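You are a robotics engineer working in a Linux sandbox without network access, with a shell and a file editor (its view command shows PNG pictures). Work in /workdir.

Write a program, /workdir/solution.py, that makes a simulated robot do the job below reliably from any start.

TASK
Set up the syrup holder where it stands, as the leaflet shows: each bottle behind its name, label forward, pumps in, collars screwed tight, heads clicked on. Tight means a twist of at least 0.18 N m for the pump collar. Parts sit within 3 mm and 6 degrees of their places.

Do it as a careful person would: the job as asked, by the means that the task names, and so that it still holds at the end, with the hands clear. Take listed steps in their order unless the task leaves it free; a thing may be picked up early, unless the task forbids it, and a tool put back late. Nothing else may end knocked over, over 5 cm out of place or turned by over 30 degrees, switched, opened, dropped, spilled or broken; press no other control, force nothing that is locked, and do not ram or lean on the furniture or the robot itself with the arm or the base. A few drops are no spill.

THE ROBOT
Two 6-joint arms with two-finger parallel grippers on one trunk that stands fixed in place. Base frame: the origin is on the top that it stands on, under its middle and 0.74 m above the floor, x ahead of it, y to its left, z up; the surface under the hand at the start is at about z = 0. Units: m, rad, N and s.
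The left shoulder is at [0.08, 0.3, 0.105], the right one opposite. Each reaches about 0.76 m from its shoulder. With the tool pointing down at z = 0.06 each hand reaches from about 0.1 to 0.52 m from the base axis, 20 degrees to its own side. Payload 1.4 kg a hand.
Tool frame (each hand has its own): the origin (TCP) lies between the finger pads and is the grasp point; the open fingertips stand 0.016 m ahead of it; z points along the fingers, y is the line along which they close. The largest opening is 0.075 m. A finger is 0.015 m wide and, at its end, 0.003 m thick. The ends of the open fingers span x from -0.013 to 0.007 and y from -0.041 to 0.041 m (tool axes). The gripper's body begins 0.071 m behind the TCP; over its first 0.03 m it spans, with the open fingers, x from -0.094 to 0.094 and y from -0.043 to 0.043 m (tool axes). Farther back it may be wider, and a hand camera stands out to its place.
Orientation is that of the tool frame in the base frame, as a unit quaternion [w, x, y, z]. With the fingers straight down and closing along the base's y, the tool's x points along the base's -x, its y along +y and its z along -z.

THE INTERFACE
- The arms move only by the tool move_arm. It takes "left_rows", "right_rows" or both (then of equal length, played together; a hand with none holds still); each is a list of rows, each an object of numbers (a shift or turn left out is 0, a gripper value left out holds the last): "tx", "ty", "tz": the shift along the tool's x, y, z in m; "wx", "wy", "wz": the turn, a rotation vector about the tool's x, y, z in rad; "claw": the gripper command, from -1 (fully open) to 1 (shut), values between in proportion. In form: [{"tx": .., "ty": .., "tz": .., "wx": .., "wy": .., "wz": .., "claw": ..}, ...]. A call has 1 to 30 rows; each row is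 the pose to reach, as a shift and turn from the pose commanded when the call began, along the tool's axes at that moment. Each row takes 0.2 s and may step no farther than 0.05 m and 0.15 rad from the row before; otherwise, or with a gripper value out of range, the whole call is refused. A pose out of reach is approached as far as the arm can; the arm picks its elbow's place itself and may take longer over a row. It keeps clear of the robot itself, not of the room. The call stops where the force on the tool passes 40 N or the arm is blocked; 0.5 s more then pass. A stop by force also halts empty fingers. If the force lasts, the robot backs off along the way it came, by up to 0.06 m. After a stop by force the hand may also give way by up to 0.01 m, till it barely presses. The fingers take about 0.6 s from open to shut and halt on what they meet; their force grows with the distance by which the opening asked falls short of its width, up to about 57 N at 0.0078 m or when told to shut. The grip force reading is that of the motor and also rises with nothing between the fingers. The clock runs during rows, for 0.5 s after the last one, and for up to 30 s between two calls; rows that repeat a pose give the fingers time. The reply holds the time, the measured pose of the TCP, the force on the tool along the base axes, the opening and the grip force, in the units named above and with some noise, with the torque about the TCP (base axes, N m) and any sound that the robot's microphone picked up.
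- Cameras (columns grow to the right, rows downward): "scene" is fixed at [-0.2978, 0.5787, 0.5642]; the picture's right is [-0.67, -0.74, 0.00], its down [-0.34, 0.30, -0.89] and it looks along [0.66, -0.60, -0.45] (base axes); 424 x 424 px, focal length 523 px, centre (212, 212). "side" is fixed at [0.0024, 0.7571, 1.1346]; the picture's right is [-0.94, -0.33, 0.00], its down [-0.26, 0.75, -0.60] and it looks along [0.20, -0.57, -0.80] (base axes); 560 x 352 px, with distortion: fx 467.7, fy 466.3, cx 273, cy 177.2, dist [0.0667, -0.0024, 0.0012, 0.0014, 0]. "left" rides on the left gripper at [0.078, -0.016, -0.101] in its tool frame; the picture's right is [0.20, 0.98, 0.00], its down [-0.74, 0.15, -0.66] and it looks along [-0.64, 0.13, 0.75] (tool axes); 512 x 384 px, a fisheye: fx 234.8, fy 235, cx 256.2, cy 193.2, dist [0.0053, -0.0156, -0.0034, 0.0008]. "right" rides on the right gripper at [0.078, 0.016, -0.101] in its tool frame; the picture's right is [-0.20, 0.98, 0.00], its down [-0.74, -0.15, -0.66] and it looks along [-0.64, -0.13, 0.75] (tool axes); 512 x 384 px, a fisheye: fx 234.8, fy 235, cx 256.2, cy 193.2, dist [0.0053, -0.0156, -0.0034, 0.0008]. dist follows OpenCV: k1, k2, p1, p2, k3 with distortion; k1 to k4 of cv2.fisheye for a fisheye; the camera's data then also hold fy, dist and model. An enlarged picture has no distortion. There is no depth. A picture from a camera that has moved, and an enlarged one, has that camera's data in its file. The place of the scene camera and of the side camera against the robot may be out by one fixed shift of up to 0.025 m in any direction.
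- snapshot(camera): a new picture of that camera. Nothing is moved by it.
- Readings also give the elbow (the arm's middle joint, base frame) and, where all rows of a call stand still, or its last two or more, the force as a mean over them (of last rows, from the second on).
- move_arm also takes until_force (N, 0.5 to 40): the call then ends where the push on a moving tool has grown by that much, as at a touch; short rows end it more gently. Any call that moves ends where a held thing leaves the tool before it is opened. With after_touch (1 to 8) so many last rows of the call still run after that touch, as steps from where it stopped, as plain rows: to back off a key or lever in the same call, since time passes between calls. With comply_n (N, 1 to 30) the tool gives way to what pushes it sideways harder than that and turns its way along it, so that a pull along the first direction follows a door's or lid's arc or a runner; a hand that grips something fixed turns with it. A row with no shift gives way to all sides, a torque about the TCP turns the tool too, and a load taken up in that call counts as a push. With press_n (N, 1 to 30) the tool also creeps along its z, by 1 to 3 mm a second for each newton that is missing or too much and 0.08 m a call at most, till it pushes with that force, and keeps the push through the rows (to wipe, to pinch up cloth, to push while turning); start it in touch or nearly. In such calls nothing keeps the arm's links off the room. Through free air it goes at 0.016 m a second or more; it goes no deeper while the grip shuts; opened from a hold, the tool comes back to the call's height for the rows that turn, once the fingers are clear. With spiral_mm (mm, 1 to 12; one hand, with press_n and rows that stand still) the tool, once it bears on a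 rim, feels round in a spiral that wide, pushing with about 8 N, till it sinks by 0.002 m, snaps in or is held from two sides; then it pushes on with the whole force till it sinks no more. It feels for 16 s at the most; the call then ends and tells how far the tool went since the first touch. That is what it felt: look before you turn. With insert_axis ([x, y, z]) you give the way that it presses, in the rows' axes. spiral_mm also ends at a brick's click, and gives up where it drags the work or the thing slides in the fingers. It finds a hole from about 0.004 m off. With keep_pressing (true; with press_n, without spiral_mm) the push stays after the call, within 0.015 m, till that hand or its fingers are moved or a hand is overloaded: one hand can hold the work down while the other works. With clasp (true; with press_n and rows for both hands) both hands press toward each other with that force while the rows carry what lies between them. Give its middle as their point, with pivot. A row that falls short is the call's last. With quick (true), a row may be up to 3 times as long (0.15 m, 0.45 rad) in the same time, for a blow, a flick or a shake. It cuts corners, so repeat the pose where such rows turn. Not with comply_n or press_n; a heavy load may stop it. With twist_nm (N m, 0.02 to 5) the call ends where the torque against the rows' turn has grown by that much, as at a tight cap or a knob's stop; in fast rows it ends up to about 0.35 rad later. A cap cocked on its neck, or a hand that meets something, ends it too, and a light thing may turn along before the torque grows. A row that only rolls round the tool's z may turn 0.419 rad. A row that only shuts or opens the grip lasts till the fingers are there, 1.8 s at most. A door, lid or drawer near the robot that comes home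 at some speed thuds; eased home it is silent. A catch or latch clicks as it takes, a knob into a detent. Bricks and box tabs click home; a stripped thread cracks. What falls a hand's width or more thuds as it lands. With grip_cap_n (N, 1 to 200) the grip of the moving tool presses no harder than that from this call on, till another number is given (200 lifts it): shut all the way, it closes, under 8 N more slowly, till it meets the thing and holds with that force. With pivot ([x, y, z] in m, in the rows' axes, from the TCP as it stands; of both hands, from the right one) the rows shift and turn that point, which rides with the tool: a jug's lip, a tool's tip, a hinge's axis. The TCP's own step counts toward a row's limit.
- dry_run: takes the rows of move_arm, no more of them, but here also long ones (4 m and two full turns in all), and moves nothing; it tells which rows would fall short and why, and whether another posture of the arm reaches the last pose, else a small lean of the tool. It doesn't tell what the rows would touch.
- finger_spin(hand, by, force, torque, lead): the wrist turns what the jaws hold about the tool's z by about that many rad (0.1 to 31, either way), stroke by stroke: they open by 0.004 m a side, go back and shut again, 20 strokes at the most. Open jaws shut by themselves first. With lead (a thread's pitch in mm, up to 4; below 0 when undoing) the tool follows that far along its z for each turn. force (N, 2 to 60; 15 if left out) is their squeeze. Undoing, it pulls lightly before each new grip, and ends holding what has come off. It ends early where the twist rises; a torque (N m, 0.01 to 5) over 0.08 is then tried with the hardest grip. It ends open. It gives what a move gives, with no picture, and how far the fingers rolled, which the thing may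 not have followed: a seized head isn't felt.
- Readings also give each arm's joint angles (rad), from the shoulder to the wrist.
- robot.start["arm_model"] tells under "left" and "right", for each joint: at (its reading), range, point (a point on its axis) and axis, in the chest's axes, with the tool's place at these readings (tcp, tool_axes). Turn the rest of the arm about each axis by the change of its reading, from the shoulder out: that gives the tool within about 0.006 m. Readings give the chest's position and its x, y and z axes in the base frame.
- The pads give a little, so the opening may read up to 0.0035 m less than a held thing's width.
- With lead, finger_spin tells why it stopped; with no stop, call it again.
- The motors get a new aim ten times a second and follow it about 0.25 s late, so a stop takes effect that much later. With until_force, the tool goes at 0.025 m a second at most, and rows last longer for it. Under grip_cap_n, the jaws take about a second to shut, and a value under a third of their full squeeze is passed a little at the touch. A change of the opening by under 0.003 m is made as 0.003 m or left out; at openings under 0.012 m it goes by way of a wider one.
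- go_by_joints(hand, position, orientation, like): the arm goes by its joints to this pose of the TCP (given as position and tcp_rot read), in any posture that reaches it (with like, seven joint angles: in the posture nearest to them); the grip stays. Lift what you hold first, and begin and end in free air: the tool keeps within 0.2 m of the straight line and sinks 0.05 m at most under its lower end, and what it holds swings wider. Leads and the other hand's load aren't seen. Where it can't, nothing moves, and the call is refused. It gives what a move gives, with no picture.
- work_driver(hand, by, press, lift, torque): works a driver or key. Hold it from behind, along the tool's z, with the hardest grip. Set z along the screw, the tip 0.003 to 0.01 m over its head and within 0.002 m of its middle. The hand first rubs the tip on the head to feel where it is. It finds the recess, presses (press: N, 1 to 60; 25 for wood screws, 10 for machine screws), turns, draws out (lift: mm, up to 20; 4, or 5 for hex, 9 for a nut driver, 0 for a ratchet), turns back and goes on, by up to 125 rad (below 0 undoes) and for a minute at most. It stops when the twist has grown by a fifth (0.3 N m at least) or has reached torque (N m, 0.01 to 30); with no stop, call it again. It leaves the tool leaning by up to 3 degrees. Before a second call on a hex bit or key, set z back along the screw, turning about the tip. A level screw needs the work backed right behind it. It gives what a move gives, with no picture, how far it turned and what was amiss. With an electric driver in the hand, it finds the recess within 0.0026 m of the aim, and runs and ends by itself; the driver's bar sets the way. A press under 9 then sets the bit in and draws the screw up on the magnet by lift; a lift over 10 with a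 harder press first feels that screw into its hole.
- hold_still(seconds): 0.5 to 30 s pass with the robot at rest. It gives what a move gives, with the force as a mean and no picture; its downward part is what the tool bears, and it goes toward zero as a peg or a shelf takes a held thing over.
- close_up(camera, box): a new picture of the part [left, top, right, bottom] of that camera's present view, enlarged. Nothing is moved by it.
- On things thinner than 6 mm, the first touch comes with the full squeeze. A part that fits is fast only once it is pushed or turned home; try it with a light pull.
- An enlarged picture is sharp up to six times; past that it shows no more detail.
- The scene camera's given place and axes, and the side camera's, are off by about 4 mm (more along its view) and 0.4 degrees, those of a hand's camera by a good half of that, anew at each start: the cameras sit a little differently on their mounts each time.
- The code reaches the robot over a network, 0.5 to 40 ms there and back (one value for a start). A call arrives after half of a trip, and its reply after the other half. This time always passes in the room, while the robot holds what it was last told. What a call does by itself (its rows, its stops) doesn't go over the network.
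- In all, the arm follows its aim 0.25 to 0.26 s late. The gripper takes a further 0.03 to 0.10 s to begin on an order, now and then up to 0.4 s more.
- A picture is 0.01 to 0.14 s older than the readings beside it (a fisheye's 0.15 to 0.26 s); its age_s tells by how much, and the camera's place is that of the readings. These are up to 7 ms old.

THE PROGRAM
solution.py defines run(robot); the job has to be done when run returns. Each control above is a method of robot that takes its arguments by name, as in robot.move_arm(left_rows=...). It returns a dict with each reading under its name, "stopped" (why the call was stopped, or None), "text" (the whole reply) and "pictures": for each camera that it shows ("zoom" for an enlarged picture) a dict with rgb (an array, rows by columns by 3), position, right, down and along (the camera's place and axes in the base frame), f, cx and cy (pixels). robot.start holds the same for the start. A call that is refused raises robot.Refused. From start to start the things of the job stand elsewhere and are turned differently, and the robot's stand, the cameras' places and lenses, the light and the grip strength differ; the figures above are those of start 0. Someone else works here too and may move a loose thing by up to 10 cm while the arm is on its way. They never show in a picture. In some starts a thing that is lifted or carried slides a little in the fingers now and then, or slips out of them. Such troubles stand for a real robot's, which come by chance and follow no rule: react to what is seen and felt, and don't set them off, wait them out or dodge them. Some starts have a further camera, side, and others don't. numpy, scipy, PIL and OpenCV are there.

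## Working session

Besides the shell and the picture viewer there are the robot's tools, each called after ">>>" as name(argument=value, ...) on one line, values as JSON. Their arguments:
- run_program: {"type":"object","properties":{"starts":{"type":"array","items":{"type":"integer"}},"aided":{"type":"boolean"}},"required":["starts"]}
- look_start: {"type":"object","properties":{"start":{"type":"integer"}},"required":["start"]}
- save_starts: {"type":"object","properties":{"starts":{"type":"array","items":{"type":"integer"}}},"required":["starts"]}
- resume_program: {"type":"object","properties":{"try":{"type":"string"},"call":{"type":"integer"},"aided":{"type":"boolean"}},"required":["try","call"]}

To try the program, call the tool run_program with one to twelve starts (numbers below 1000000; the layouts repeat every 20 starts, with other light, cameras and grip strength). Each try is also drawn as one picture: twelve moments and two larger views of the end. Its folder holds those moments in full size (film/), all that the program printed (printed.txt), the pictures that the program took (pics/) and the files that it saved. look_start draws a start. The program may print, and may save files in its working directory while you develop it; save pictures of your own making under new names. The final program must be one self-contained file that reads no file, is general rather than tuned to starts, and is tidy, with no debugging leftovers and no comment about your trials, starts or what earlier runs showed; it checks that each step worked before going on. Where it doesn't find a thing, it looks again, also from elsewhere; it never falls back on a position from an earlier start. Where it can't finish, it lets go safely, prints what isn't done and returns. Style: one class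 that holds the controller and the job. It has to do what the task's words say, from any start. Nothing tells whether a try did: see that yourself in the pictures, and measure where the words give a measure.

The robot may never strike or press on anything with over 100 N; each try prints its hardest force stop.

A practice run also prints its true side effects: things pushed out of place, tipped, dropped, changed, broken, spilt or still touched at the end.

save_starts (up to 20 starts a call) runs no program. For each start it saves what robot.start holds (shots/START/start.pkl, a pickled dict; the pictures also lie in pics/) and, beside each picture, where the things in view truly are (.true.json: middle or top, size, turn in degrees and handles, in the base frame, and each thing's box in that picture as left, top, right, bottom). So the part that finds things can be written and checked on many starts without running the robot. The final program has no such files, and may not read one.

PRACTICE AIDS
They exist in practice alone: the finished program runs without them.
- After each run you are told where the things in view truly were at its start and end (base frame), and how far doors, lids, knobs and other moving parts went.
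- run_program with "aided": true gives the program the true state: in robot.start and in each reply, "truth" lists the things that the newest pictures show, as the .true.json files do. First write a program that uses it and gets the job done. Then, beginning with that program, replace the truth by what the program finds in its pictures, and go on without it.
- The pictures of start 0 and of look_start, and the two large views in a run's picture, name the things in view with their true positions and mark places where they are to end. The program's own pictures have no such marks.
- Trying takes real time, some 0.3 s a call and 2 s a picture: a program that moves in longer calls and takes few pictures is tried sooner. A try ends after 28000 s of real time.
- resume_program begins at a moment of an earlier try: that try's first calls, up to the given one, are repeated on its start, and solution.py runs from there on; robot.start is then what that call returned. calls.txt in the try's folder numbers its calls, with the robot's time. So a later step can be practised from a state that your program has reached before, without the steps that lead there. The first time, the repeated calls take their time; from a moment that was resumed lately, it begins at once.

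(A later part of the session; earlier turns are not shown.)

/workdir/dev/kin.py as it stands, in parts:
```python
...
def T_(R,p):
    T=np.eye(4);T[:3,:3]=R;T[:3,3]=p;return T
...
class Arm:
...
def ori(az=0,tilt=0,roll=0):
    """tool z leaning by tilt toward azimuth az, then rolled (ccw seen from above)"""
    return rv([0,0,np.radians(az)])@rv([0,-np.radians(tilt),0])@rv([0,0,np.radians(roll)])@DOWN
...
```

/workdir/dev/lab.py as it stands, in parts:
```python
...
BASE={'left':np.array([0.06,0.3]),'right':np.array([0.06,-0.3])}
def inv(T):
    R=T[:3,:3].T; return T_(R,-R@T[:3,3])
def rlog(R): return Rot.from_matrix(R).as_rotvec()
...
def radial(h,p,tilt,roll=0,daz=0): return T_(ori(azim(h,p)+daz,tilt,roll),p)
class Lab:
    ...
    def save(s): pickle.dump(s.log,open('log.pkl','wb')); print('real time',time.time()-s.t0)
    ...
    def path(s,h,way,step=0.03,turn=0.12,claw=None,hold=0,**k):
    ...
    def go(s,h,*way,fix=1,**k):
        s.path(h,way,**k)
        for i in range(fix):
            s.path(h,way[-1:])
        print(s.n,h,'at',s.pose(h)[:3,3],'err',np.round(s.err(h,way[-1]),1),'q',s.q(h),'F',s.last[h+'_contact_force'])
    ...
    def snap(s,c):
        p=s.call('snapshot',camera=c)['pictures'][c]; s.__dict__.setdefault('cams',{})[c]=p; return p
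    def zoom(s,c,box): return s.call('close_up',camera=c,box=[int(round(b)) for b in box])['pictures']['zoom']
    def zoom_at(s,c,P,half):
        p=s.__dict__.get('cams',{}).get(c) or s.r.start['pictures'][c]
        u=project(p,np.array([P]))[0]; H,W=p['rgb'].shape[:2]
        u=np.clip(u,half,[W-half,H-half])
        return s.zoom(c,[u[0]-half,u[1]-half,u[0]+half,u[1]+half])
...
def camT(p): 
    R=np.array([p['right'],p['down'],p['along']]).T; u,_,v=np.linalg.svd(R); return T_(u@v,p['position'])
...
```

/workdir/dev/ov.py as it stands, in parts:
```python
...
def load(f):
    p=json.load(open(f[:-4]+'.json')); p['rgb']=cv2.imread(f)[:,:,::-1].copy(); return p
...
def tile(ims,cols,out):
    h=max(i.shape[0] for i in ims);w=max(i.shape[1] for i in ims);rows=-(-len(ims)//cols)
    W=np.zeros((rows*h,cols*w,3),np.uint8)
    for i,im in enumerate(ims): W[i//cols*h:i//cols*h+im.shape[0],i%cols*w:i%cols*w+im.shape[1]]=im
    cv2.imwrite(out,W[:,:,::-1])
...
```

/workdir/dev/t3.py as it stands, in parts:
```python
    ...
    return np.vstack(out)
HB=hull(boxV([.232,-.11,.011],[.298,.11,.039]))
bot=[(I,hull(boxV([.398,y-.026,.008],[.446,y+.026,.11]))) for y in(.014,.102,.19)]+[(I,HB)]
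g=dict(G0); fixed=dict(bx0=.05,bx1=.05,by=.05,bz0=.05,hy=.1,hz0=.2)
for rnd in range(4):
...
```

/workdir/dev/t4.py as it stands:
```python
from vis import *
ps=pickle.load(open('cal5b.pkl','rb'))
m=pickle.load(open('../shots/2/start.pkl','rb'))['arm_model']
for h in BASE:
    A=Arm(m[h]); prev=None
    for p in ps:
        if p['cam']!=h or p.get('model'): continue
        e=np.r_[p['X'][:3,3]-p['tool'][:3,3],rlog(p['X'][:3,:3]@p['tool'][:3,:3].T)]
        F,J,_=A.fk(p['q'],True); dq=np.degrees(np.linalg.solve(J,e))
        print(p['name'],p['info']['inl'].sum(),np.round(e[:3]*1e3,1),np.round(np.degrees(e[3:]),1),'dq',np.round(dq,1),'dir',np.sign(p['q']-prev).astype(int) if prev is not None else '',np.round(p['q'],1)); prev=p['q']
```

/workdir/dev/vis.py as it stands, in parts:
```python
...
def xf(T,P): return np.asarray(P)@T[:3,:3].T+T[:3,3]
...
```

View /workdir/pics/m.png

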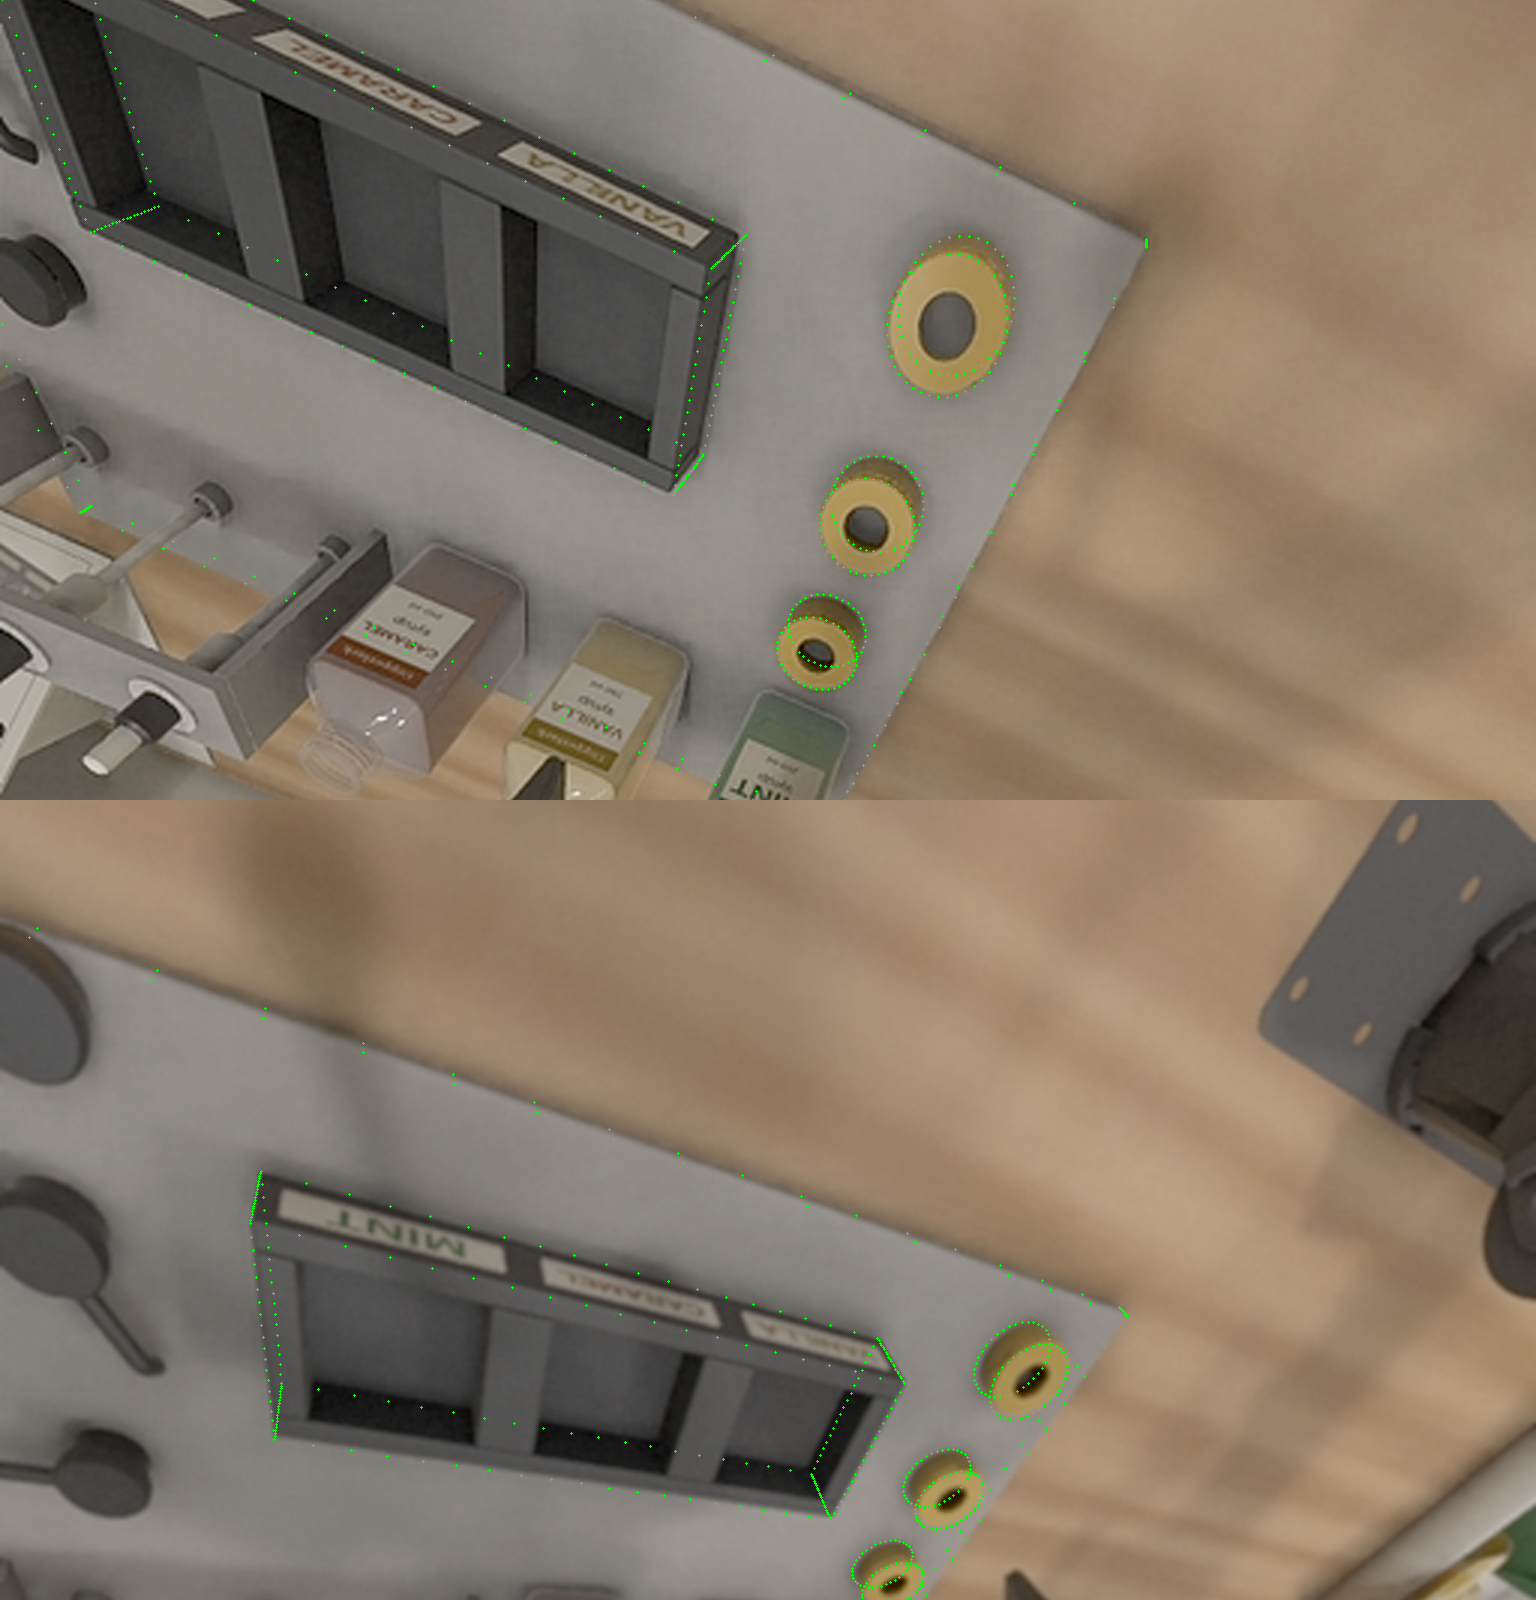

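```bash
cd /workdir/dev; sed -i 's/fixed=dict(bx0=.05,bx1=.05,by=.05,bz0=.05,hy=.1,hz0=.2)/fixed=dict(bx0=.02,bx1=.02,by=.02,hz=.01,cz=.05)/; s/HB=hull(boxV(\[.232,-.11,.011\],\[.298,.11,.039\]))/HB=hull(boxV([.234,-.108,.013],[.296,.108,.038]))/' t3.py; python3 t3.py; python3 t4.py | cut -c1-150
```

```text
0.38426859587675216 {'bx0': 190.02, 'bx1': 480.0, 'by': 229.99, 'bz': 8.24, 'bz0': 3.52, 'hx0': 228.8, 'hx1': 300.76, 'hy': 112.84, 'hz': 42.0, 'hz0': 10.91, 'px0': 237.4, 'px1': 292.44, 'pw': 27.56, 'pitch': 74.99, 'nx': 228.85, 'nw': 31.15, 'nz0': 18.36, 'nz1': 36.1, 'cr': 18.17, 'cz': 25.92, 'ch': 8.64, 'lw': 20.09, 'lz0': 49.01, 'lz1': 88.82, 'lz2': 100.99, 'lx': 393.65}
0.31918092736202136 {'bx0': 190.02, 'bx1': 480.0, 'by': 229.98, 'bz': 8.34, 'bz0': 4.76, 'hx0': 228.79, 'hx1': 300.76, 'hy': 112.85, 'hz': 42.0, 'hz0': 11.68, 'px0': 237.39, 'px1': 292.43, 'pw': 27.61, 'pitch': 75.03, 'nx': 228.64, 'nw': 31.33, 'nz0': 19.71, 'nz1': 37.25, 'cr': 18.05, 'cz': 25.92, 'ch': 8.57, 'lw': 20.1, 'lz0': 49.09, 'lz1': 88.91, 'lz2': 101.05, 'lx': 393.6}
0.3055878143933288 {'bx0': 190.03, 'bx1': 480.0, 'by': 229.98, 'bz': 8.32, 'bz0': 5.19, 'hx0': 228.82, 'hx1': 300.81, 'hy': 112.86, 'hz': 42.0, 'hz0': 11.86, 'px0': 237.43, 'px1': 292.48, 'pw': 27.64, 'pitch': 75.04, 'nx': 228.61, 'nw': 31.37, 'nz0': 20.07, 'nz1': 37.55, 'cr': 18.02, 'cz': 25.91, 'ch': 8.54, 'lw': 20.11, 'lz0': 49.06, 'lz1': 88.9, 'lz2': 101.03, 'lx': 393.64}
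0.30341600435278243 {'bx0': 190.03, 'bx1': 480.0, 'by': 229.98, 'bz': 8.3, 'bz0': 5.31, 'hx0': 228.82, 'hx1': 300.82, 'hy': 112.87, 'hz': 42.0, 'hz0': 11.92, 'px0': 237.44, 'px1': 292.5, 'pw': 27.65, 'pitch': 75.04, 'nx': 228.62, 'nw': 31.37, 'nz0': 20.1, 'nz1': 37.59, 'cr': 18.01, 'cz': 25.91, 'ch': 8.53, 'lw': 20.11, 'lz0': 49.06, 'lz1': 88.89, 'lz2': 101.02, 'lx': 393.64}
056_zoom 489 [ 5.6  6.5 -3.1] [ 1.   1.4 -0.2] dq [-1.3  1.3 -1.1  1.4 -0.4 -1.6] dir  [0.9 0.5 1.2 1.5 1.6 0.7]
059_zoom 467 [ 0.7  4.2 -3.9] [ 0.7  1.8 -1.3] dq [-1.2  1.5 -1.   1.5 -1.1 -2.2] dir [-1 -1  1 -1 -1  1] [0.5 0.  1.5 1.3 1.5 1.3]
063_zoom 599 [ 0.9  3.4 -1.9] [ 0.9  1.9 -0.3] dq [-1.3  1.4 -0.5  1.2 -0.9 -1.4] dir [ 1 -1  1  1  1 -1] [ 0.8 -0.2  1.8  1.4  1.6  0.1]
066_zoom 514 [ 2.9  8.9 -5.5] [ 2.8  1.3 -0.8] dq [-1.2  1.2 -0.8  2.7 -0.9 -1.8] dir [ 1  1 -1 -1 -1  1] [1.2 0.2 1.3 1.2 1.5 0.5]
069_zoom 690 [ 0.1 -1.  -3.1] [ 0.1  1.5 -1.2] dq [-0.4  1.2 -0.2  0.5 -1.1 -1.3] dir [-1 -1  1  1 -1  1] [ 0.4 -0.4  1.7  1.5  1.5  0.5]
073_zoom 505 [ 2.4  6.4 -2.9] [ 1.2  1.7 -0.2] dq [-1.2  1.2 -0.8  1.7 -0.7 -1.3] dir [ 1  1 -1 -1  1 -1] [0.8 0.3 1.3 1.3 1.6 0.3]
076_zoom 580 [ 1.2  4.8 -6. ] [ 2.2  1.3 -0.5] dq [-0.9  1.1 -0.4  1.8 -0.7 -1.2] dir [ 1 -1  1 -1  1 -1] [ 1.  -0.2  1.6  1.2  1.6 -0.1]
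079_zoom 468 [ 0.7  3.8 -5. ] [ 1.8  1.4 -0.9] dq [-0.5  1.4 -0.8  1.6 -0.4 -1.4] dir [-1  1 -1  1 -1  1] [1.  0.3 1.1 1.5 1.6 0.1]
082_zoom 474 [ 2.5  6.6 -3.4] [ 1.9  1.3 -0.2] dq [-0.9  1.2 -0.7  1.9 -0.4 -1. ] dir [ 1  1  1 -1 -1 -1] [ 1.1  0.5  1.2  1.4  1.6 -0. ]
086_zoom 579 [-0.2  1.1 -4.8] [ 1.   1.6 -1.7] dq [-0.6  1.5 -0.4  0.9 -1.1 -2.1] dir [-1 -1  1 -1 -1  1] [ 0.5 -0.5  2.   1.   1.5  0.2]
089_zoom 697 [ 2.2  4.8 -5.1] [ 1.1  1.3 -0.3] dq [-1.5  0.7  0.1  0.9 -1.2 -1.5] dir [ 1  1 -1  1  1 -1] [ 0.8 -0.3  1.6  1.2  1.6  0.1]
092_zoom 517 [-2.5  4.1 -4.5] [ 1.4  1.5 -1.1] dq [-0.4  0.6 -0.2  1.5 -0.8 -1.2] dir [-1  1 -1 -1  1 -1] [ 0.8 -0.   1.6  1.1  1.6  0. ]
096_zoom 333 [-0.3  2.8 -4.2] [-0.3  1.4 -1.4] dq [-1.6  1.1 -0.1  0.6 -1.9 -2.3] dir [-1 -1  1 -1 -1  1] [ 0.2 -0.4  1.9  1.   1.5  1.3]
099_zoom 365 [ 3.2  6.9 -5.4] [ 1.1  1.4 -0.5] dq [-1.3  0.9 -0.7  1.6 -1.2 -1.4] dir [ 1  1 -1  1  1 -1] [0.8 0.3 1.1 1.2 1.5 1. ]
103_zoom 334 [ 0.7  5.9 -7. ] [ 2.2  1.3 -0.7] dq [-0.8  0.9 -0.2  1.9 -0.9 -1.2] dir [ 1 -1  1 -1  1 -1] [ 1.1  0.1  1.4  1.1  1.6 -0.3]
106_zoom 375 [-0.9  0.8 -1.5] [ 0.7  1.9 -0.7] dq [-0.4  1.5 -0.9  1.4 -0.7 -1. ] dir [-1 -1  1  1 -1 -1] [ 0.6 -0.2  1.9  1.2  1.6 -0.3]
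109_zoom 566 [-1.1  4.4 -5.1] [ 2.1  1.3 -0.6] dq [-0.3  0.9 -0.2  1.7 -0.4 -0.8] dir [ 1  1 -1  1  1  1] [ 1.1  0.1  1.2  1.5  1.6 -0.3]
113_zoom 319 [ 1.4  2.8 -1. ] [ 0.9  2.  -0.6] dq [-1.1  1.6 -0.9  1.3 -0.8 -1.7] dir [-1 -1  1 -1 -1  1] [ 0.8 -0.1  1.8  1.4  1.6 -0.1]
116_zoom 546 [-1.3  4.7 -4.6] [ 1.8  1.7 -0.7] dq [-0.5  1.  -0.3  1.7 -0.6 -1.1] dir [ 1  1 -1 -1  1 -1] [ 0.9  0.   1.4  1.4  1.6 -0.2]
119_zoom 728 [-1.2  2.2 -3.4] [ 1.6  1.7 -1.3] dq [-0.6  1.4 -0.8  1.7 -1.  -1.7] dir [-1 -1  1 -1 -1  1] [ 0.7 -0.5  1.9  1.1  1.6 -0.1]
122_zoom 494 [ 3.9  8.  -4.5] [ 2.   1.  -0.1] dq [-1.3  0.7  0.3  1.2 -0.4 -1.4] dir [ 1  1 -1  1 -1 -1] [ 1.2  0.2  1.6  1.2  1.6 -0.1]
126_zoom 350 [-1.4  0.  -2.1] [ 0.6  1.9 -0.6] dq [-0.2  1.5 -0.9  1.4 -0.6 -0.7] dir [-1 -1  1 -1  1 -1] [ 0.6 -0.1  1.8  1.2  1.6 -0.4]
129_zoom 632 [ 2.5  7.1 -5.6] [ 1.7  1.5 -1.2] dq [-1.8  1.2 -0.5  1.8 -1.7 -2.5] dir [ 1 -1  1 -1 -1  1] [ 0.9 -0.2  1.9  0.9  1.5  0.6]
132_zoom 533 [ 2.8  6.1 -5.8] [ 1.8  1.3 -0.6] dq [-1.3  0.9 -0.4  1.7 -1.2 -1.5] dir [ 1  1 -1  1  1 -1] [ 1.1 -0.   1.4  1.2  1.6  0.3]
136_zoom 425 [ 0.8  1.9 -1.3] [ 0.1  1.7 -1. ] dq [-0.9  1.5 -0.7  0.8 -0.8 -1.9] dir [-1 -1  1  1  0  1] [ 0.4 -0.3  1.9  1.4  1.6  0.7]
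139_zoom 474 [ 0.4  5.6 -4.2] [ 0.7  1.5 -0.8] dq [-1.5  0.8 -0.3  1.3 -1.3 -1.9] dir [ 1  1 -1 -1 -1  1] [ 0.5 -0.2  1.6  1.2  1.5  0.8]
145_zoom 499 [-5.7  1.3  2.5] [ 2.  -0.4 -4. ] dq [ 0.7 -3.1  4.  -2.8  0.8  4.7] dir  [0.8 0.3 1.2 1.2 1.5 0.7]
148_zoom 665 [-5.7  4.8  2.7] [ 2.2  0.3 -4.1] dq [ 0.9 -1.6  1.5 -1.7  0.4  5.2] dir [ 1 -1  1  1  1 -1] [1.  0.  1.3 1.4 1.5 0.4]
152_zoom 442 [-8.6  3.4  1.8] [ 2.1  1.  -3.1] dq [ 1.1 -2.   2.9 -2.3  0.7  4.6] dir [-1  1 -1 -1 -1  1] [1.  0.3 1.2 1.1 1.5 0.4]
155_zoom 242 [-2.7  1.6  2.4] [ 1.5 -1.9 -3.9] dq [-0.2 -3.   2.1 -1.6 -0.3  3.7] dir [-1 -1  1  1  1  1] [ 0.4 -0.1  1.9  1.2  1.6  0.5]
159_zoom 505 [-6.4  2.8 -0.4] [ 1.7 -0.4 -4.7] dq [ 0.8 -1.4  1.6 -1.9  0.4  5.5] dir [ 1  1 -1 -1  1 -1] [ 1.1  0.2  1.6  1.2  1.6 -0.3]
162_zoom 626 [-4.3  0.8  5.5] [ 2.6 -0.7 -2.8] dq [ 0.1 -2.6  0.9 -0.4 -0.1  3.5] dir [-1 -1  1 -1 -1  1] [ 0.5 -0.5  2.1  1.1  1.5  0.5]
166_zoom 425 [-3.7  1.2 -0.3] [ 1.7 -0.8 -4.3] dq [ 0.  -2.2  2.7 -2.4 -0.   4.4] dir [ 1  1 -1  1  1 -1] [ 0.8  0.2  1.5  1.3  1.6 -0. ]
169_zoom 467 [-5.   1.7  3. ] [ 2.6  0.3 -3.7] dq [ 0.4 -1.7  1.3 -1.4  0.2  4.5] dir [ 1 -1  1 -1  1 -1] [ 0.9 -0.   1.6  1.1  1.6 -0.3]
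172_zoom 665 [-5.   3.4  2. ] [ 1.6 -0.6 -3.8] dq [ 1.2 -2.7  3.4 -2.6  0.9  5. ] dir [-1  1 -1  1 -1  1] [0.9 0.2 1.2 1.4 1.5 1.4]
176_zoom 646 [-5.7  3.4  2.8] [ 2.2  0.5 -3.7] dq [ 0.8 -1.7  1.7 -1.7  0.6  4.8] dir [ 1 -1  1 -1  1 -1] [1.  0.1 1.3 1.3 1.6 0.2]
179_zoom 347 [-3.   1.2  2.4] [ 1.7 -1.5 -3.9] dq [-0.1 -2.8  1.8 -1.2 -0.1  3.8] dir [-1 -1  1 -1  1  1] [ 0.5 -0.2  1.9  1.2  1.6  0.6]
182_zoom 368 [-4.3  1.9  0.1] [ 1.8 -0.8 -4.7] dq [ 0.2 -1.6  1.7 -2.   0.   5. ] dir [ 1  1 -1  1  1 -1] [ 1.   0.1  1.6  1.3  1.6 -0.4]
186_zoom 239 [-2.8  1.9  2. ] [ 1.4 -1.6 -3.8] dq [ 0.1 -2.6  2.2 -1.6 -0.1  3.9] dir [-1 -1  1 -1 -1  1] [0.5 0.  1.7 1.3 1.6 0.7]
189_zoom 184 [-5.   1.   6.6] [ 2.3 -0.8 -3. ] dq [ 0.5 -2.8  1.5 -0.6  0.3  4. ] dir [-1 -1  1 -1 -1  1] [ 0.3 -0.4  2.   0.9  1.5  1.3]
193_zoom 455 [-5.4  3.   1.4] [ 2.4  0.4 -4.1] dq [ 0.5 -1.2  1.3 -1.8  0.1  4.9] dir [ 1  1 -1  1  1 -1] [ 1.   0.3  1.2  1.4  1.6 -0.7]
196_zoom 244 [1.2 2.  4.9] [ 1.   1.4 -2.7] dq [-0.8  0.8 -2.3  1.2 -1.1  2.3] dir [ 1  1 -1  1 -1  1] [1.1 0.5 1.  1.4 1.6 0.1]
199_zoom 651 [-6.2  4.   2.7] [ 1.9  0.1 -3.4] dq [ 1.1 -2.6  3.5 -2.7  0.7  4.5] dir [-1 -1  1 -1 -1  1] [0.9 0.3 1.  1.4 1.5 1. ]
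202_zoom 247 [10.   3.4  0.6] [ 3.   1.6 -2.3] dq [-2.3  1.4 -1.1 -0.9 -3.   1.4] dir [-1 -1  1 -1  1 -1] [0.7 0.  1.5 1.2 1.6 0.4]
206_zoom 455 [-4.9  1.2  3.8] [ 3.   0.3 -3.5] dq [ 0.3 -1.9  1.6 -1.5  0.2  4.4] dir [ 1 -1  1 -1  1 -1] [ 0.8 -0.1  1.6  1.   1.6 -0.1]
209_zoom 670 [-4.8  2.9  1.7] [ 1.8 -0.2 -3.7] dq [ 0.8 -1.8  1.8 -1.7  0.5  4.5] dir [ 1  1 -1  1 -1  1] [1.  0.1 1.4 1.4 1.6 0.4]
212_zoom 514 [-5.5  3.3  2.7] [ 1.6 -1.2 -3.9] dq [ 1.1 -2.5  1.4 -1.   0.3  5. ] dir [-1 -1  1 -1 -1  1] [ 0.8 -0.2  1.8  1.4  1.6  0.7]
215_zoom 628 [-5.8  2.9  2.6] [ 2.1 -0.1 -4.2] dq [ 1.3 -2.1  1.2 -1.   0.8  5.6] dir [ 1 -1 -1 -1 -1 -1] [ 0.9 -0.4  1.8  1.3  1.5  0.4]
218_zoom 611 [-6.8  3.2  1.5] [ 1.7 -0.4 -3.6] dq [ 1.3 -2.3  2.5 -2.1  0.8  4.9] dir [ 1  1 -1  1  1  1] [1.1 0.1 1.4 1.4 1.5 0.9]
222_zoom 515 [-7.4  3.   0.6] [ 1.9 -0.3 -4.5] dq [ 1.2 -1.5  1.2 -1.5  0.5  5.7] dir [ 1 -1  1 -1  1 -1] [ 1.2 -0.1  1.8  1.2  1.6 -0.3]
225_zoom 608 [-6.8  1.8  2.9] [ 2.2  0.2 -3.1] dq [ 0.8 -2.3  2.1 -1.5  0.4  4.2] dir [-1  1 -1 -1 -1  1] [ 0.9 -0.1  1.8  0.9  1.5  0.4]
228_zoom 230 [4.  3.2 0.8] [ 2.2  1.7 -2.6] dq [-1.3  0.2 -0.3 -0.8 -2.1  2.1] dir [ 1  1 -1  1  1 -1] [1.  0.5 1.  1.3 1.6 0.1]
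```

```bash
cd /workdir/dev; cat > t6.py <<'EOF'
from vis import *
from scipy.optimize import least_squares
ps=pickle.load(open('cal5b.pkl','rb'))
m=pickle.load(open('../shots/2/start.pkl','rb'))['arm_model']
def twist(d): return T_(rv(d[3:6]),d[:3])
for h in BASE:
    A=Arm(m[h]); prev=None; D=[]
    for p in ps:
        if p['cam']!=h or p.get('model'): continue
        if prev is not None and p['name'][:3] not in ('196','202','228'):
            F,J,P=A.fk(p['q'],True)
            # gravity torque from point masses
            masses=[(P[2],1.0,2),(P[3],0.9,3),(P[5],0.6,5),(F[:3,3]-0.1*F[:3,2]-0.044*F[:3,0],0.7,6)]
            tau=np.array([sum(np.cross(c-P[j],[0,0,-9.8*mm])@J[3:,j] for c,mm,k in masses if j<k) for j in range(6)])
            D.append((p,np.clip((p['q']-prev)/0.02,-1,1),tau,J,F))
        prev=p['q']
    def design(d,use):
        p,dr,tau,J,F=d; R=F[:3,:3]; cols=[]
        if 'q' in use: cols.append(J*np.radians(2))
        if 'dir' in use: cols.append(J*dr*np.radians(0.5))
        if 'tau' in use: cols.append(J*tau*np.radians(0.3))
        if 'tool' in use: cols.append(np.block([[R*0.01,0*R],[0*R,R*np.radians(3)]]))
        if 'gain' in use: cols.append(J*(p['q']-[0.8,0,1.5,1.2,1.57,0])*np.radians(1))
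        if 'base' in use:
            c=F[:3,3]-np.r_[BASE[h],0]; cols.append(np.block([[np.eye(3)*0.005,np.radians(1)*np.cross(np.eye(3),c).T],[0*R,np.eye(3)*np.radians(1)]]))
        return np.hstack(cols)
    W=np.r_[[1/0.0005]*3,[1/np.radians(0.1)]*3]
    Y=np.array([np.r_[d[0]['X'][:3,3]-d[0]['tool'][:3,3],rlog(d[0]['X'][:3,:3]@d[0]['tool'][:3,:3].T)] for d in D])
    for use in (['q'],['tool'],['q','tool'],['q','tool','dir'],['q','tool','tau'],['q','tool','dir','tau'],['q','tool','dir','tau','gain'],['q','tool','dir','tau','base']):
        X=np.vstack([design(d,use)*W[:,None] for d in D]); y=(Y*W).ravel()
        x=np.linalg.solve(X.T@X+np.eye(X.shape[1]),X.T@y); r=(y-X@x).reshape(-1,6)/W
        print(h,use,np.round(r[:,:3].std(0)*1e3,2),np.round(np.degrees(r[:,3:].std(0)),2))
        if len(use)==4: print('  q deg',x[:6]*2,'\n  dir deg',x[6:12]*.5,'\n  tau',x[12:18]*.3,'\n  tool',x[18:21]*10,x[21:24]*3)
EOF
python3 t6.py
```

```text
left ['q'] [1.78 2.06 0.8 ] [0.33 0.25 0.39]
left ['tool'] [2.76 2.87 1.4 ] [0.68 0.36 0.43]
left ['q', 'tool'] [1.54 2.01 0.77] [0.3  0.24 0.38]
left ['q', 'tool', 'dir'] [1.38 1.24 0.9 ] [0.29 0.2  0.2 ]
left ['q', 'tool', 'tau'] [1.46 2.03 0.8 ] [0.29 0.19 0.38]
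left ['q', 'tool', 'dir', 'tau'] [1.31 1.3  0.86] [0.27 0.18 0.2 ]
  q deg [-0.8721  0.0962  0.7026  0.5985 -0.5452 -0.4341] 
  dir deg [-0.2374 -0.2762 -0.2795 -0.1099 -0.0123 -0.1626] 
  tau [ 0.      0.0661 -0.0323  0.3058 -0.1956  0.0011] 
  tool [-1.3975 -0.6533 -0.7702] [0.2607 0.4912 1.0219]
left ['q', 'tool', 'dir', 'tau', 'gain'] [1.16 1.14 0.86] [0.25 0.17 0.2 ]
left ['q', 'tool', 'dir', 'tau', 'base'] [0.78 0.46 0.6 ] [0.16 0.13 0.14]
right ['q'] [1.68 1.88 2.69] [0.29 0.2  0.36]
right ['tool'] [1.8  2.52 1.57] [0.45 0.46 0.58]
right ['q', 'tool'] [1.06 1.59 2.2 ] [0.32 0.13 0.4 ]
right ['q', 'tool', 'dir'] [1.06 1.55 1.69] [0.32 0.13 0.2 ]
right ['q', 'tool', 'tau'] [1.04 1.56 1.12] [0.3  0.21 0.38]
right ['q', 'tool', 'dir', 'tau'] [1.03 1.55 0.92] [0.29 0.18 0.2 ]
  q deg [ 0.929  -2.3481  2.8834 -2.2555  0.3065  1.5126] 
  dir deg [ 0.0563 -0.0001 -0.0891 -0.1174  0.0204 -0.3856] 
  tau [ 0.      0.1643 -0.1786  0.1981  0.0629  0.0007] 
  tool [ 1.2904 -0.0081 -3.7701] [ 0.0047 -0.2054  3.4039]
right ['q', 'tool', 'dir', 'tau', 'gain'] [0.9  1.26 0.85] [0.29 0.17 0.24]
right ['q', 'tool', 'dir', 'tau', 'base'] [0.6  0.48 0.38] [0.07 0.1  0.14]
```

```bash
cd /workdir/dev; python3 - <<'EOF'
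from vis import *
for s in range(0,20,3):
    st=pickle.load(open(f'../shots/{s}/start.pkl','rb'))
    for h in BASE:
        A=Arm(st['arm_model'][h],st['chest position']); p=st['pictures'][h]
        G=inv(A.T0)@camT(p)
        print(s,h,G[:3,3]*1e3,np.degrees(rlog(G[:3,:3])),p['f'],p['cx'],p['cy'],p['rgb'].shape,p.get('model'),p.get('dist'))
for h in BASE:
    A=Arm(st['arm_model'][h])
    P=A.pt;a=A.ax
    t=np.linalg.lstsq(np.c_[a[4],-a[5]],P[5]-P[4],rcond=None)[0];W=P[4]+t[0]*a[4]
    print(np.linalg.norm(P[2]-P[1]),np.linalg.norm(P[3]-P[2]),A.T0[:3,:3].T@(W-P[3]),xf(inv(A.T0),W))
tile([pickle.load(open(f'../shots/{s}/start.pkl','rb'))['pictures']['left']['rgb'] for s in (1,3,5,8,9,10,13,17)],4,'/workdir/pics/m.png')
EOF
cd ..; cat > solution.py <<'EOF'
import sys; sys.path.insert(0,'/workdir/dev')
from lab import *
def run(robot):
    s=Lab(robot)
    for h,y in (('left',0.297),('right',-0.297)):
        s.go(h,T_(ori(0,5),[0.38,y,0.145]),T_(ori(0,30),[0.33,y,0.22]),fix=0)
    h='right'
    s.go(h,radial(h,[0.25,-0.2,0.2],30),radial(h,[0.3,-0.15,0.13],30,daz=-20)); s.snap(h); s.zoom(h,[76,0,436,260])
    for z in (0.03,0.1,0.155): s.zoom_at(h,[0.425,-0.127,z],45)
    s.go(h,radial(h,[0.25,-0.2,0.2],30),T_(ori(60,30),[0.22,-0.27,0.07])); s.snap(h); s.zoom(h,[76,0,436,260])
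    s.zoom_at(h,[0.273,-0.17,0.02],45); s.zoom_at(h,[0.344,-0.196,0.02],45); s.zoom_at(h,[0.202,-0.19,0.02],65)
    s.go(h,T_(ori(10,45),[0.3,-0.24,0.075])); s.snap(h); s.zoom(h,[76,0,436,260])
    s.zoom_at(h,[0.344,-0.2,0.02],50);s.zoom_at(h,[0.425,-0.192,0.02],40)
    s.go(h,T_(ori(0,0),[0.37,-0.2,0.075])); s.snap(h); s.zoom(h,[76,0,436,260])
    s.zoom_at(h,[0.344,-0.2,0.02],60)
    s.go(h,T_(ori(0,10),[0.3,-0.25,0.15]),T_(ori(0,20),[0.25,-0.33,0.2]))
    h='left'
    s.go(h,T_(ori(-20,30),[0.33,0.12,0.18])); s.snap(h); s.zoom(h,[76,0,436,260])
    s.zoom_at(h,[0.42,0.102,0.115],45); s.zoom_at(h,[0.42,0.102,0.03],45)
    s.go(h,T_(ori(-10,45),[0.32,0.17,0.14])); s.snap(h); s.zoom(h,[76,0,436,260])
    s.zoom_at(h,[0.42,0.19,0.115],45); s.zoom_at(h,[0.42,0.19,0.03],45); s.zoom_at(h,[0.353,0.185,0.02],30)
    s.save()
EOF
```

```text
0 left [  78.2115  -16.6248 -102.2908] [-34.411  -27.9364  74.672 ] 234.8 256.2 193.2 (384, 512, 3) fisheye [ 0.0053 -0.0156 -0.0034  0.0008]
0 right [  77.9676   15.7579 -100.5811] [-29.5438 -36.1988  96.8306] 234.8 256.2 193.2 (384, 512, 3) fisheye [ 0.0053 -0.0156 -0.0034  0.0008]
3 left [  78.5557  -16.2533 -102.1666] [-34.3623 -27.8365  74.7371] 234.8 256.2 193.2 (384, 512, 3) fisheye [ 0.0053 -0.0156 -0.0034  0.0008]
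3 right [  78.6228   16.464  -100.2464] [-29.4905 -36.0911  96.8515] 234.8 256.2 193.2 (384, 512, 3) fisheye [ 0.0053 -0.0156 -0.0034  0.0008]
6 left [  78.059   -15.966  -102.0318] [-34.349  -27.8751  74.7299] 234.8 256.2 193.2 (384, 512, 3) fisheye [ 0.0053 -0.0156 -0.0034  0.0008]
6 right [  77.8867   16.6216 -100.169 ] [-29.4836 -36.1557  96.832 ] 234.8 256.2 193.2 (384, 512, 3) fisheye [ 0.0053 -0.0156 -0.0034  0.0008]
9 left [  77.7918  -15.9994 -101.9844] [-34.4161 -27.9838  74.7905] 234.8 256.2 193.2 (384, 512, 3) fisheye [ 0.0053 -0.0156 -0.0034  0.0008]
9 right [  77.8113   16.2681 -100.5406] [-29.5584 -36.2415  96.906 ] 234.8 256.2 193.2 (384, 512, 3) fisheye [ 0.0053 -0.0156 -0.0034  0.0008]
12 left [  78.1492  -16.2241 -102.6029] [-34.3724 -28.0237  74.5636] 234.8 256.2 193.2 (384, 512, 3) fisheye [ 0.0053 -0.0156 -0.0034  0.0008]
12 right [  77.96     16.4445 -100.5906] [-29.5427 -36.3179  96.7033] 234.8 256.2 193.2 (384, 512, 3) fisheye [ 0.0053 -0.0156 -0.0034  0.0008]
15 left [  77.9634  -16.2707 -102.1974] [-34.3243 -27.9945  74.8189] 234.8 256.2 193.2 (384, 512, 3) fisheye [ 0.0053 -0.0156 -0.0034  0.0008]
15 right [  77.8216   15.8245 -100.4157] [-29.4708 -36.2733  96.9274] 234.8 256.2 193.2 (384, 512, 3) fisheye [ 0.0053 -0.0156 -0.0034  0.0008]
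18 left [  78.371   -16.1186 -101.8907] [-34.4445 -27.9225  74.6339] 234.8 256.2 193.2 (384, 512, 3) fisheye [ 0.0053 -0.0156 -0.0034  0.0008]
18 right [  78.1719   16.4005 -100.1445] [-29.6022 -36.1908  96.7536] 234.8 256.2 193.2 (384, 512, 3) fisheye [ 0.0053 -0.0156 -0.0034  0.0008]
0.26406158372622096 0.2522826192982783 [-0.      0.0004  0.074 ] [-0.0441  0.     -0.1663]
0.26399111727480534 0.2523065793830989 [ 0.0001 -0.0003  0.074 ] [-0.0439  0.     -0.1663]
```

View /workdir/pics/m.png

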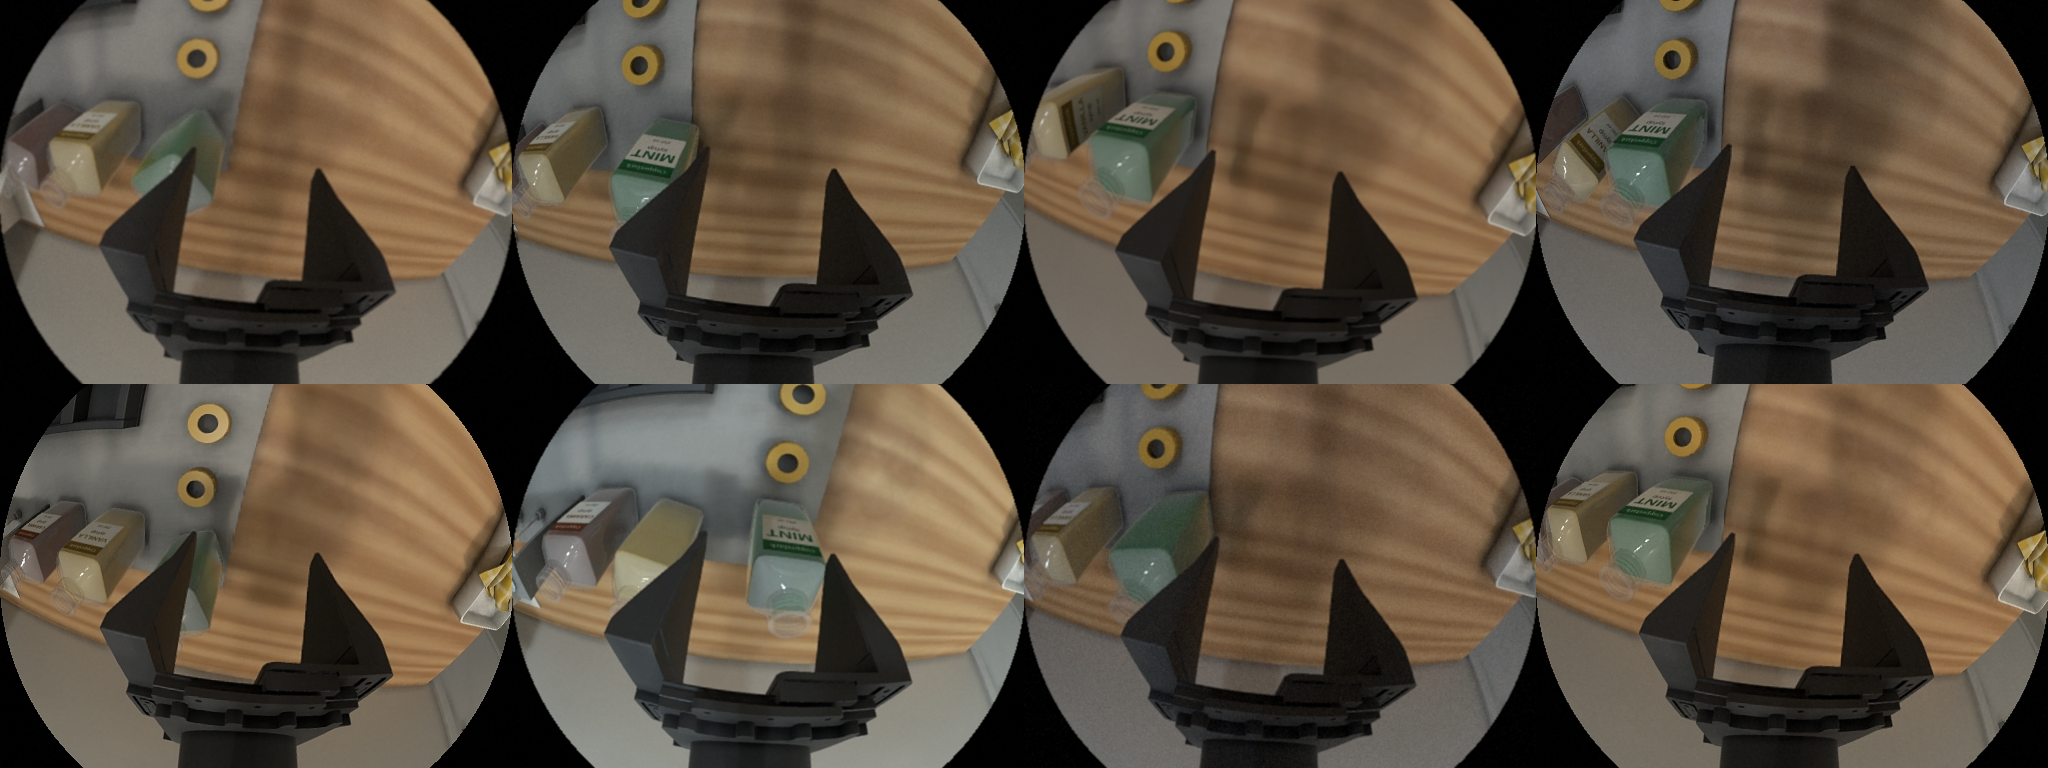

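>>> run_program(starts=[2], aided=true)

```text
start 2: the program ran to its end; ended at 24 s after 42 calls; force stops 0; side effects: none; picture: runs/006_start2/film.png
truly, at the start (base frame, m): vanilla syrup bottle middle [0.42, 0.102, 0.073], turned -90.0 degrees; syrup pump middle [0.425, -0.062, 0.094], turned -90.0 degrees; caramel syrup bottle middle [0.42, 0.014, 0.073], turned -90.0 degrees; syrup pump middle [0.425, -0.127, 0.094], turned -90.0 degrees; mint syrup bottle middle [0.42, 0.19, 0.073], turned -90.0 degrees; syrup pump middle [0.425, -0.192, 0.094], turned -90.0 degrees; pump collar middle [0.223, 0.185, 0.017], turned 90.0 degrees; pump head middle [0.202, -0.175, 0.019], turned 0.0 degrees; pump collar middle [0.291, 0.185, 0.017], turned 90.0 degrees; pump head middle [0.273, -0.16, 0.019], turned 115.0 degrees; pump collar middle [0.353, 0.185, 0.017], turned 90.0 degrees; pump head middle [0.344, -0.186, 0.019], turned 0.0 degrees; syrup leaflet middle [0.601, -0.436, 0.133], turned -91.0 degrees; small drying board middle [0.335, 0.0, 0.067], turned -90.0 degrees; syrup holder middle [0.265, 0.0, 0.025], turned -90.0 degrees; yellow bar cloth middle [0.321, 0.699, 0.023], its own corners [[0.331, 0.802, 0.012], [0.331, 0.694, 0.005], [0.335, 0.575, 0.038], [0.234, 0.734, 0.005]], 33% lying open
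truly, at the end (base frame, m): vanilla syrup bottle middle [0.433, 0.105, 0.073], turned -85.0 degrees; syrup pump middle [0.454, -0.057, 0.094], turned -99.0 degrees; caramel syrup bottle middle [0.44, 0.017, 0.073], turned -85.0 degrees; syrup pump middle [0.46, -0.122, 0.094], turned -86.0 degrees; mint syrup bottle middle [0.424, 0.192, 0.073], turned -84.0 degrees; syrup pump middle [0.467, -0.187, 0.094], turned -87.0 degrees; pump collar middle [0.229, 0.169, 0.017], turned 95.0 degrees; pump head middle [0.239, -0.19, 0.019], turned 5.0 degrees; pump collar middle [0.297, 0.174, 0.017], turned 96.0 degrees; pump head middle [0.308, -0.169, 0.019], turned 120.0 degrees; pump collar middle [0.358, 0.181, 0.017], turned 96.0 degrees; pump head middle [0.382, -0.189, 0.019], turned 5.0 degrees; syrup holder middle [0.287, -0.011, 0.025], turned -85.0 degrees; small drying board middle [0.359, -0.005, 0.067], turned -84.0 degrees; syrup leaflet middle [0.604, -0.437, 0.133], turned -92.0 degrees; teal t-shirt middle [0.306, -0.737, 0.037], its own corners (two of the hem, then the upper outer ends) [[0.29, -0.755, 0.005], [0.299, -0.704, 0.006], [0.27, -0.649, 0.005], [0.356, -0.782, 0.005]], the middle of its top edge [0.303, -0.709, 0.068], 18% lying open
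1 left at [0.3297 0.2973 0.2206] err [ 0.3 -0.3 -0.6  0.  -0.1 -0.1] q [ 0.012 -0.258  1.702  1.176  1.578  0.012] F [1.6, 0.9, 3.3]
2 right at [ 0.3297 -0.2966  0.2198] err [ 0.3 -0.4  0.2 -0.1  0.  -0. ] q [ 0.014 -0.26   1.707  1.171  1.578  0.012] F [1.9, -0.6, 1.4]
4 right at [ 0.3007 -0.1493  0.1299] err [-0.7 -0.7  0.1 -0.1 -0.2 -0. ] q [ 0.621 -0.248  2.056  0.846  1.77   0.361] F [0.8, 0.0, 1.4]
11 right at [ 0.2193 -0.2705  0.0677] err [ 0.7  0.5  2.3 -0.2 -0.1 -0.1] q [-0.073 -0.613  2.485  1.026  1.1   -1.065] F [-0.6, 1.7, 0.7]
   ! 17 move_arm None ["right hand out of reach, approached as far as the arm can: row 4 (row 4: the arm would meet the robot's body; short by 0.008 m and 0.087 rad)"]
   ! 18 move_arm None ["right hand out of reach, approached as far as the arm can: row 1 (row 1: the arm would meet the robot's body; short by 0.01 m and 0.105 rad)"]
18 right at [ 0.2566 -0.2616  0.0735] err [ 43.4  21.6   1.5   6.6  -6.2 -30.3] q [ 0.024 -0.691  2.552  0.733  1.22  -0.606] F [1.4, -2.1, 2.1]
24 right at [ 0.3373 -0.2067  0.0985] err [ 32.7   6.7 -23.5   1.9  -7.2   0. ] q [0.281 0.363 1.529 1.381 1.569 0.281] F [-24.4, -4.9, 13.6]
29 right at [ 0.2488 -0.3293  0.1982] err [ 1.2 -0.7  1.8 -0.7 -0.8 -0.5] q [-0.178 -0.393  1.836  1.37   1.497 -0.173] F [-1.2, 2.6, -4.5]
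31 left at [0.3301 0.1198 0.1794] err [-0.1  0.2  0.6  0.3 -0.   0.2] q [ 0.625 -0.093  1.735  0.988  1.702  0.237] F [-1.3, 1.3, 0.3]
37 left at [0.3207 0.1708 0.1395] err [-0.7 -0.8  0.5 -0.1  0.2 -0.4] q [ 0.581 -0.443  2.258  0.581  1.861  0.297] F [2.7, -3.7, 2.1]
real time 46.67718005180359
```

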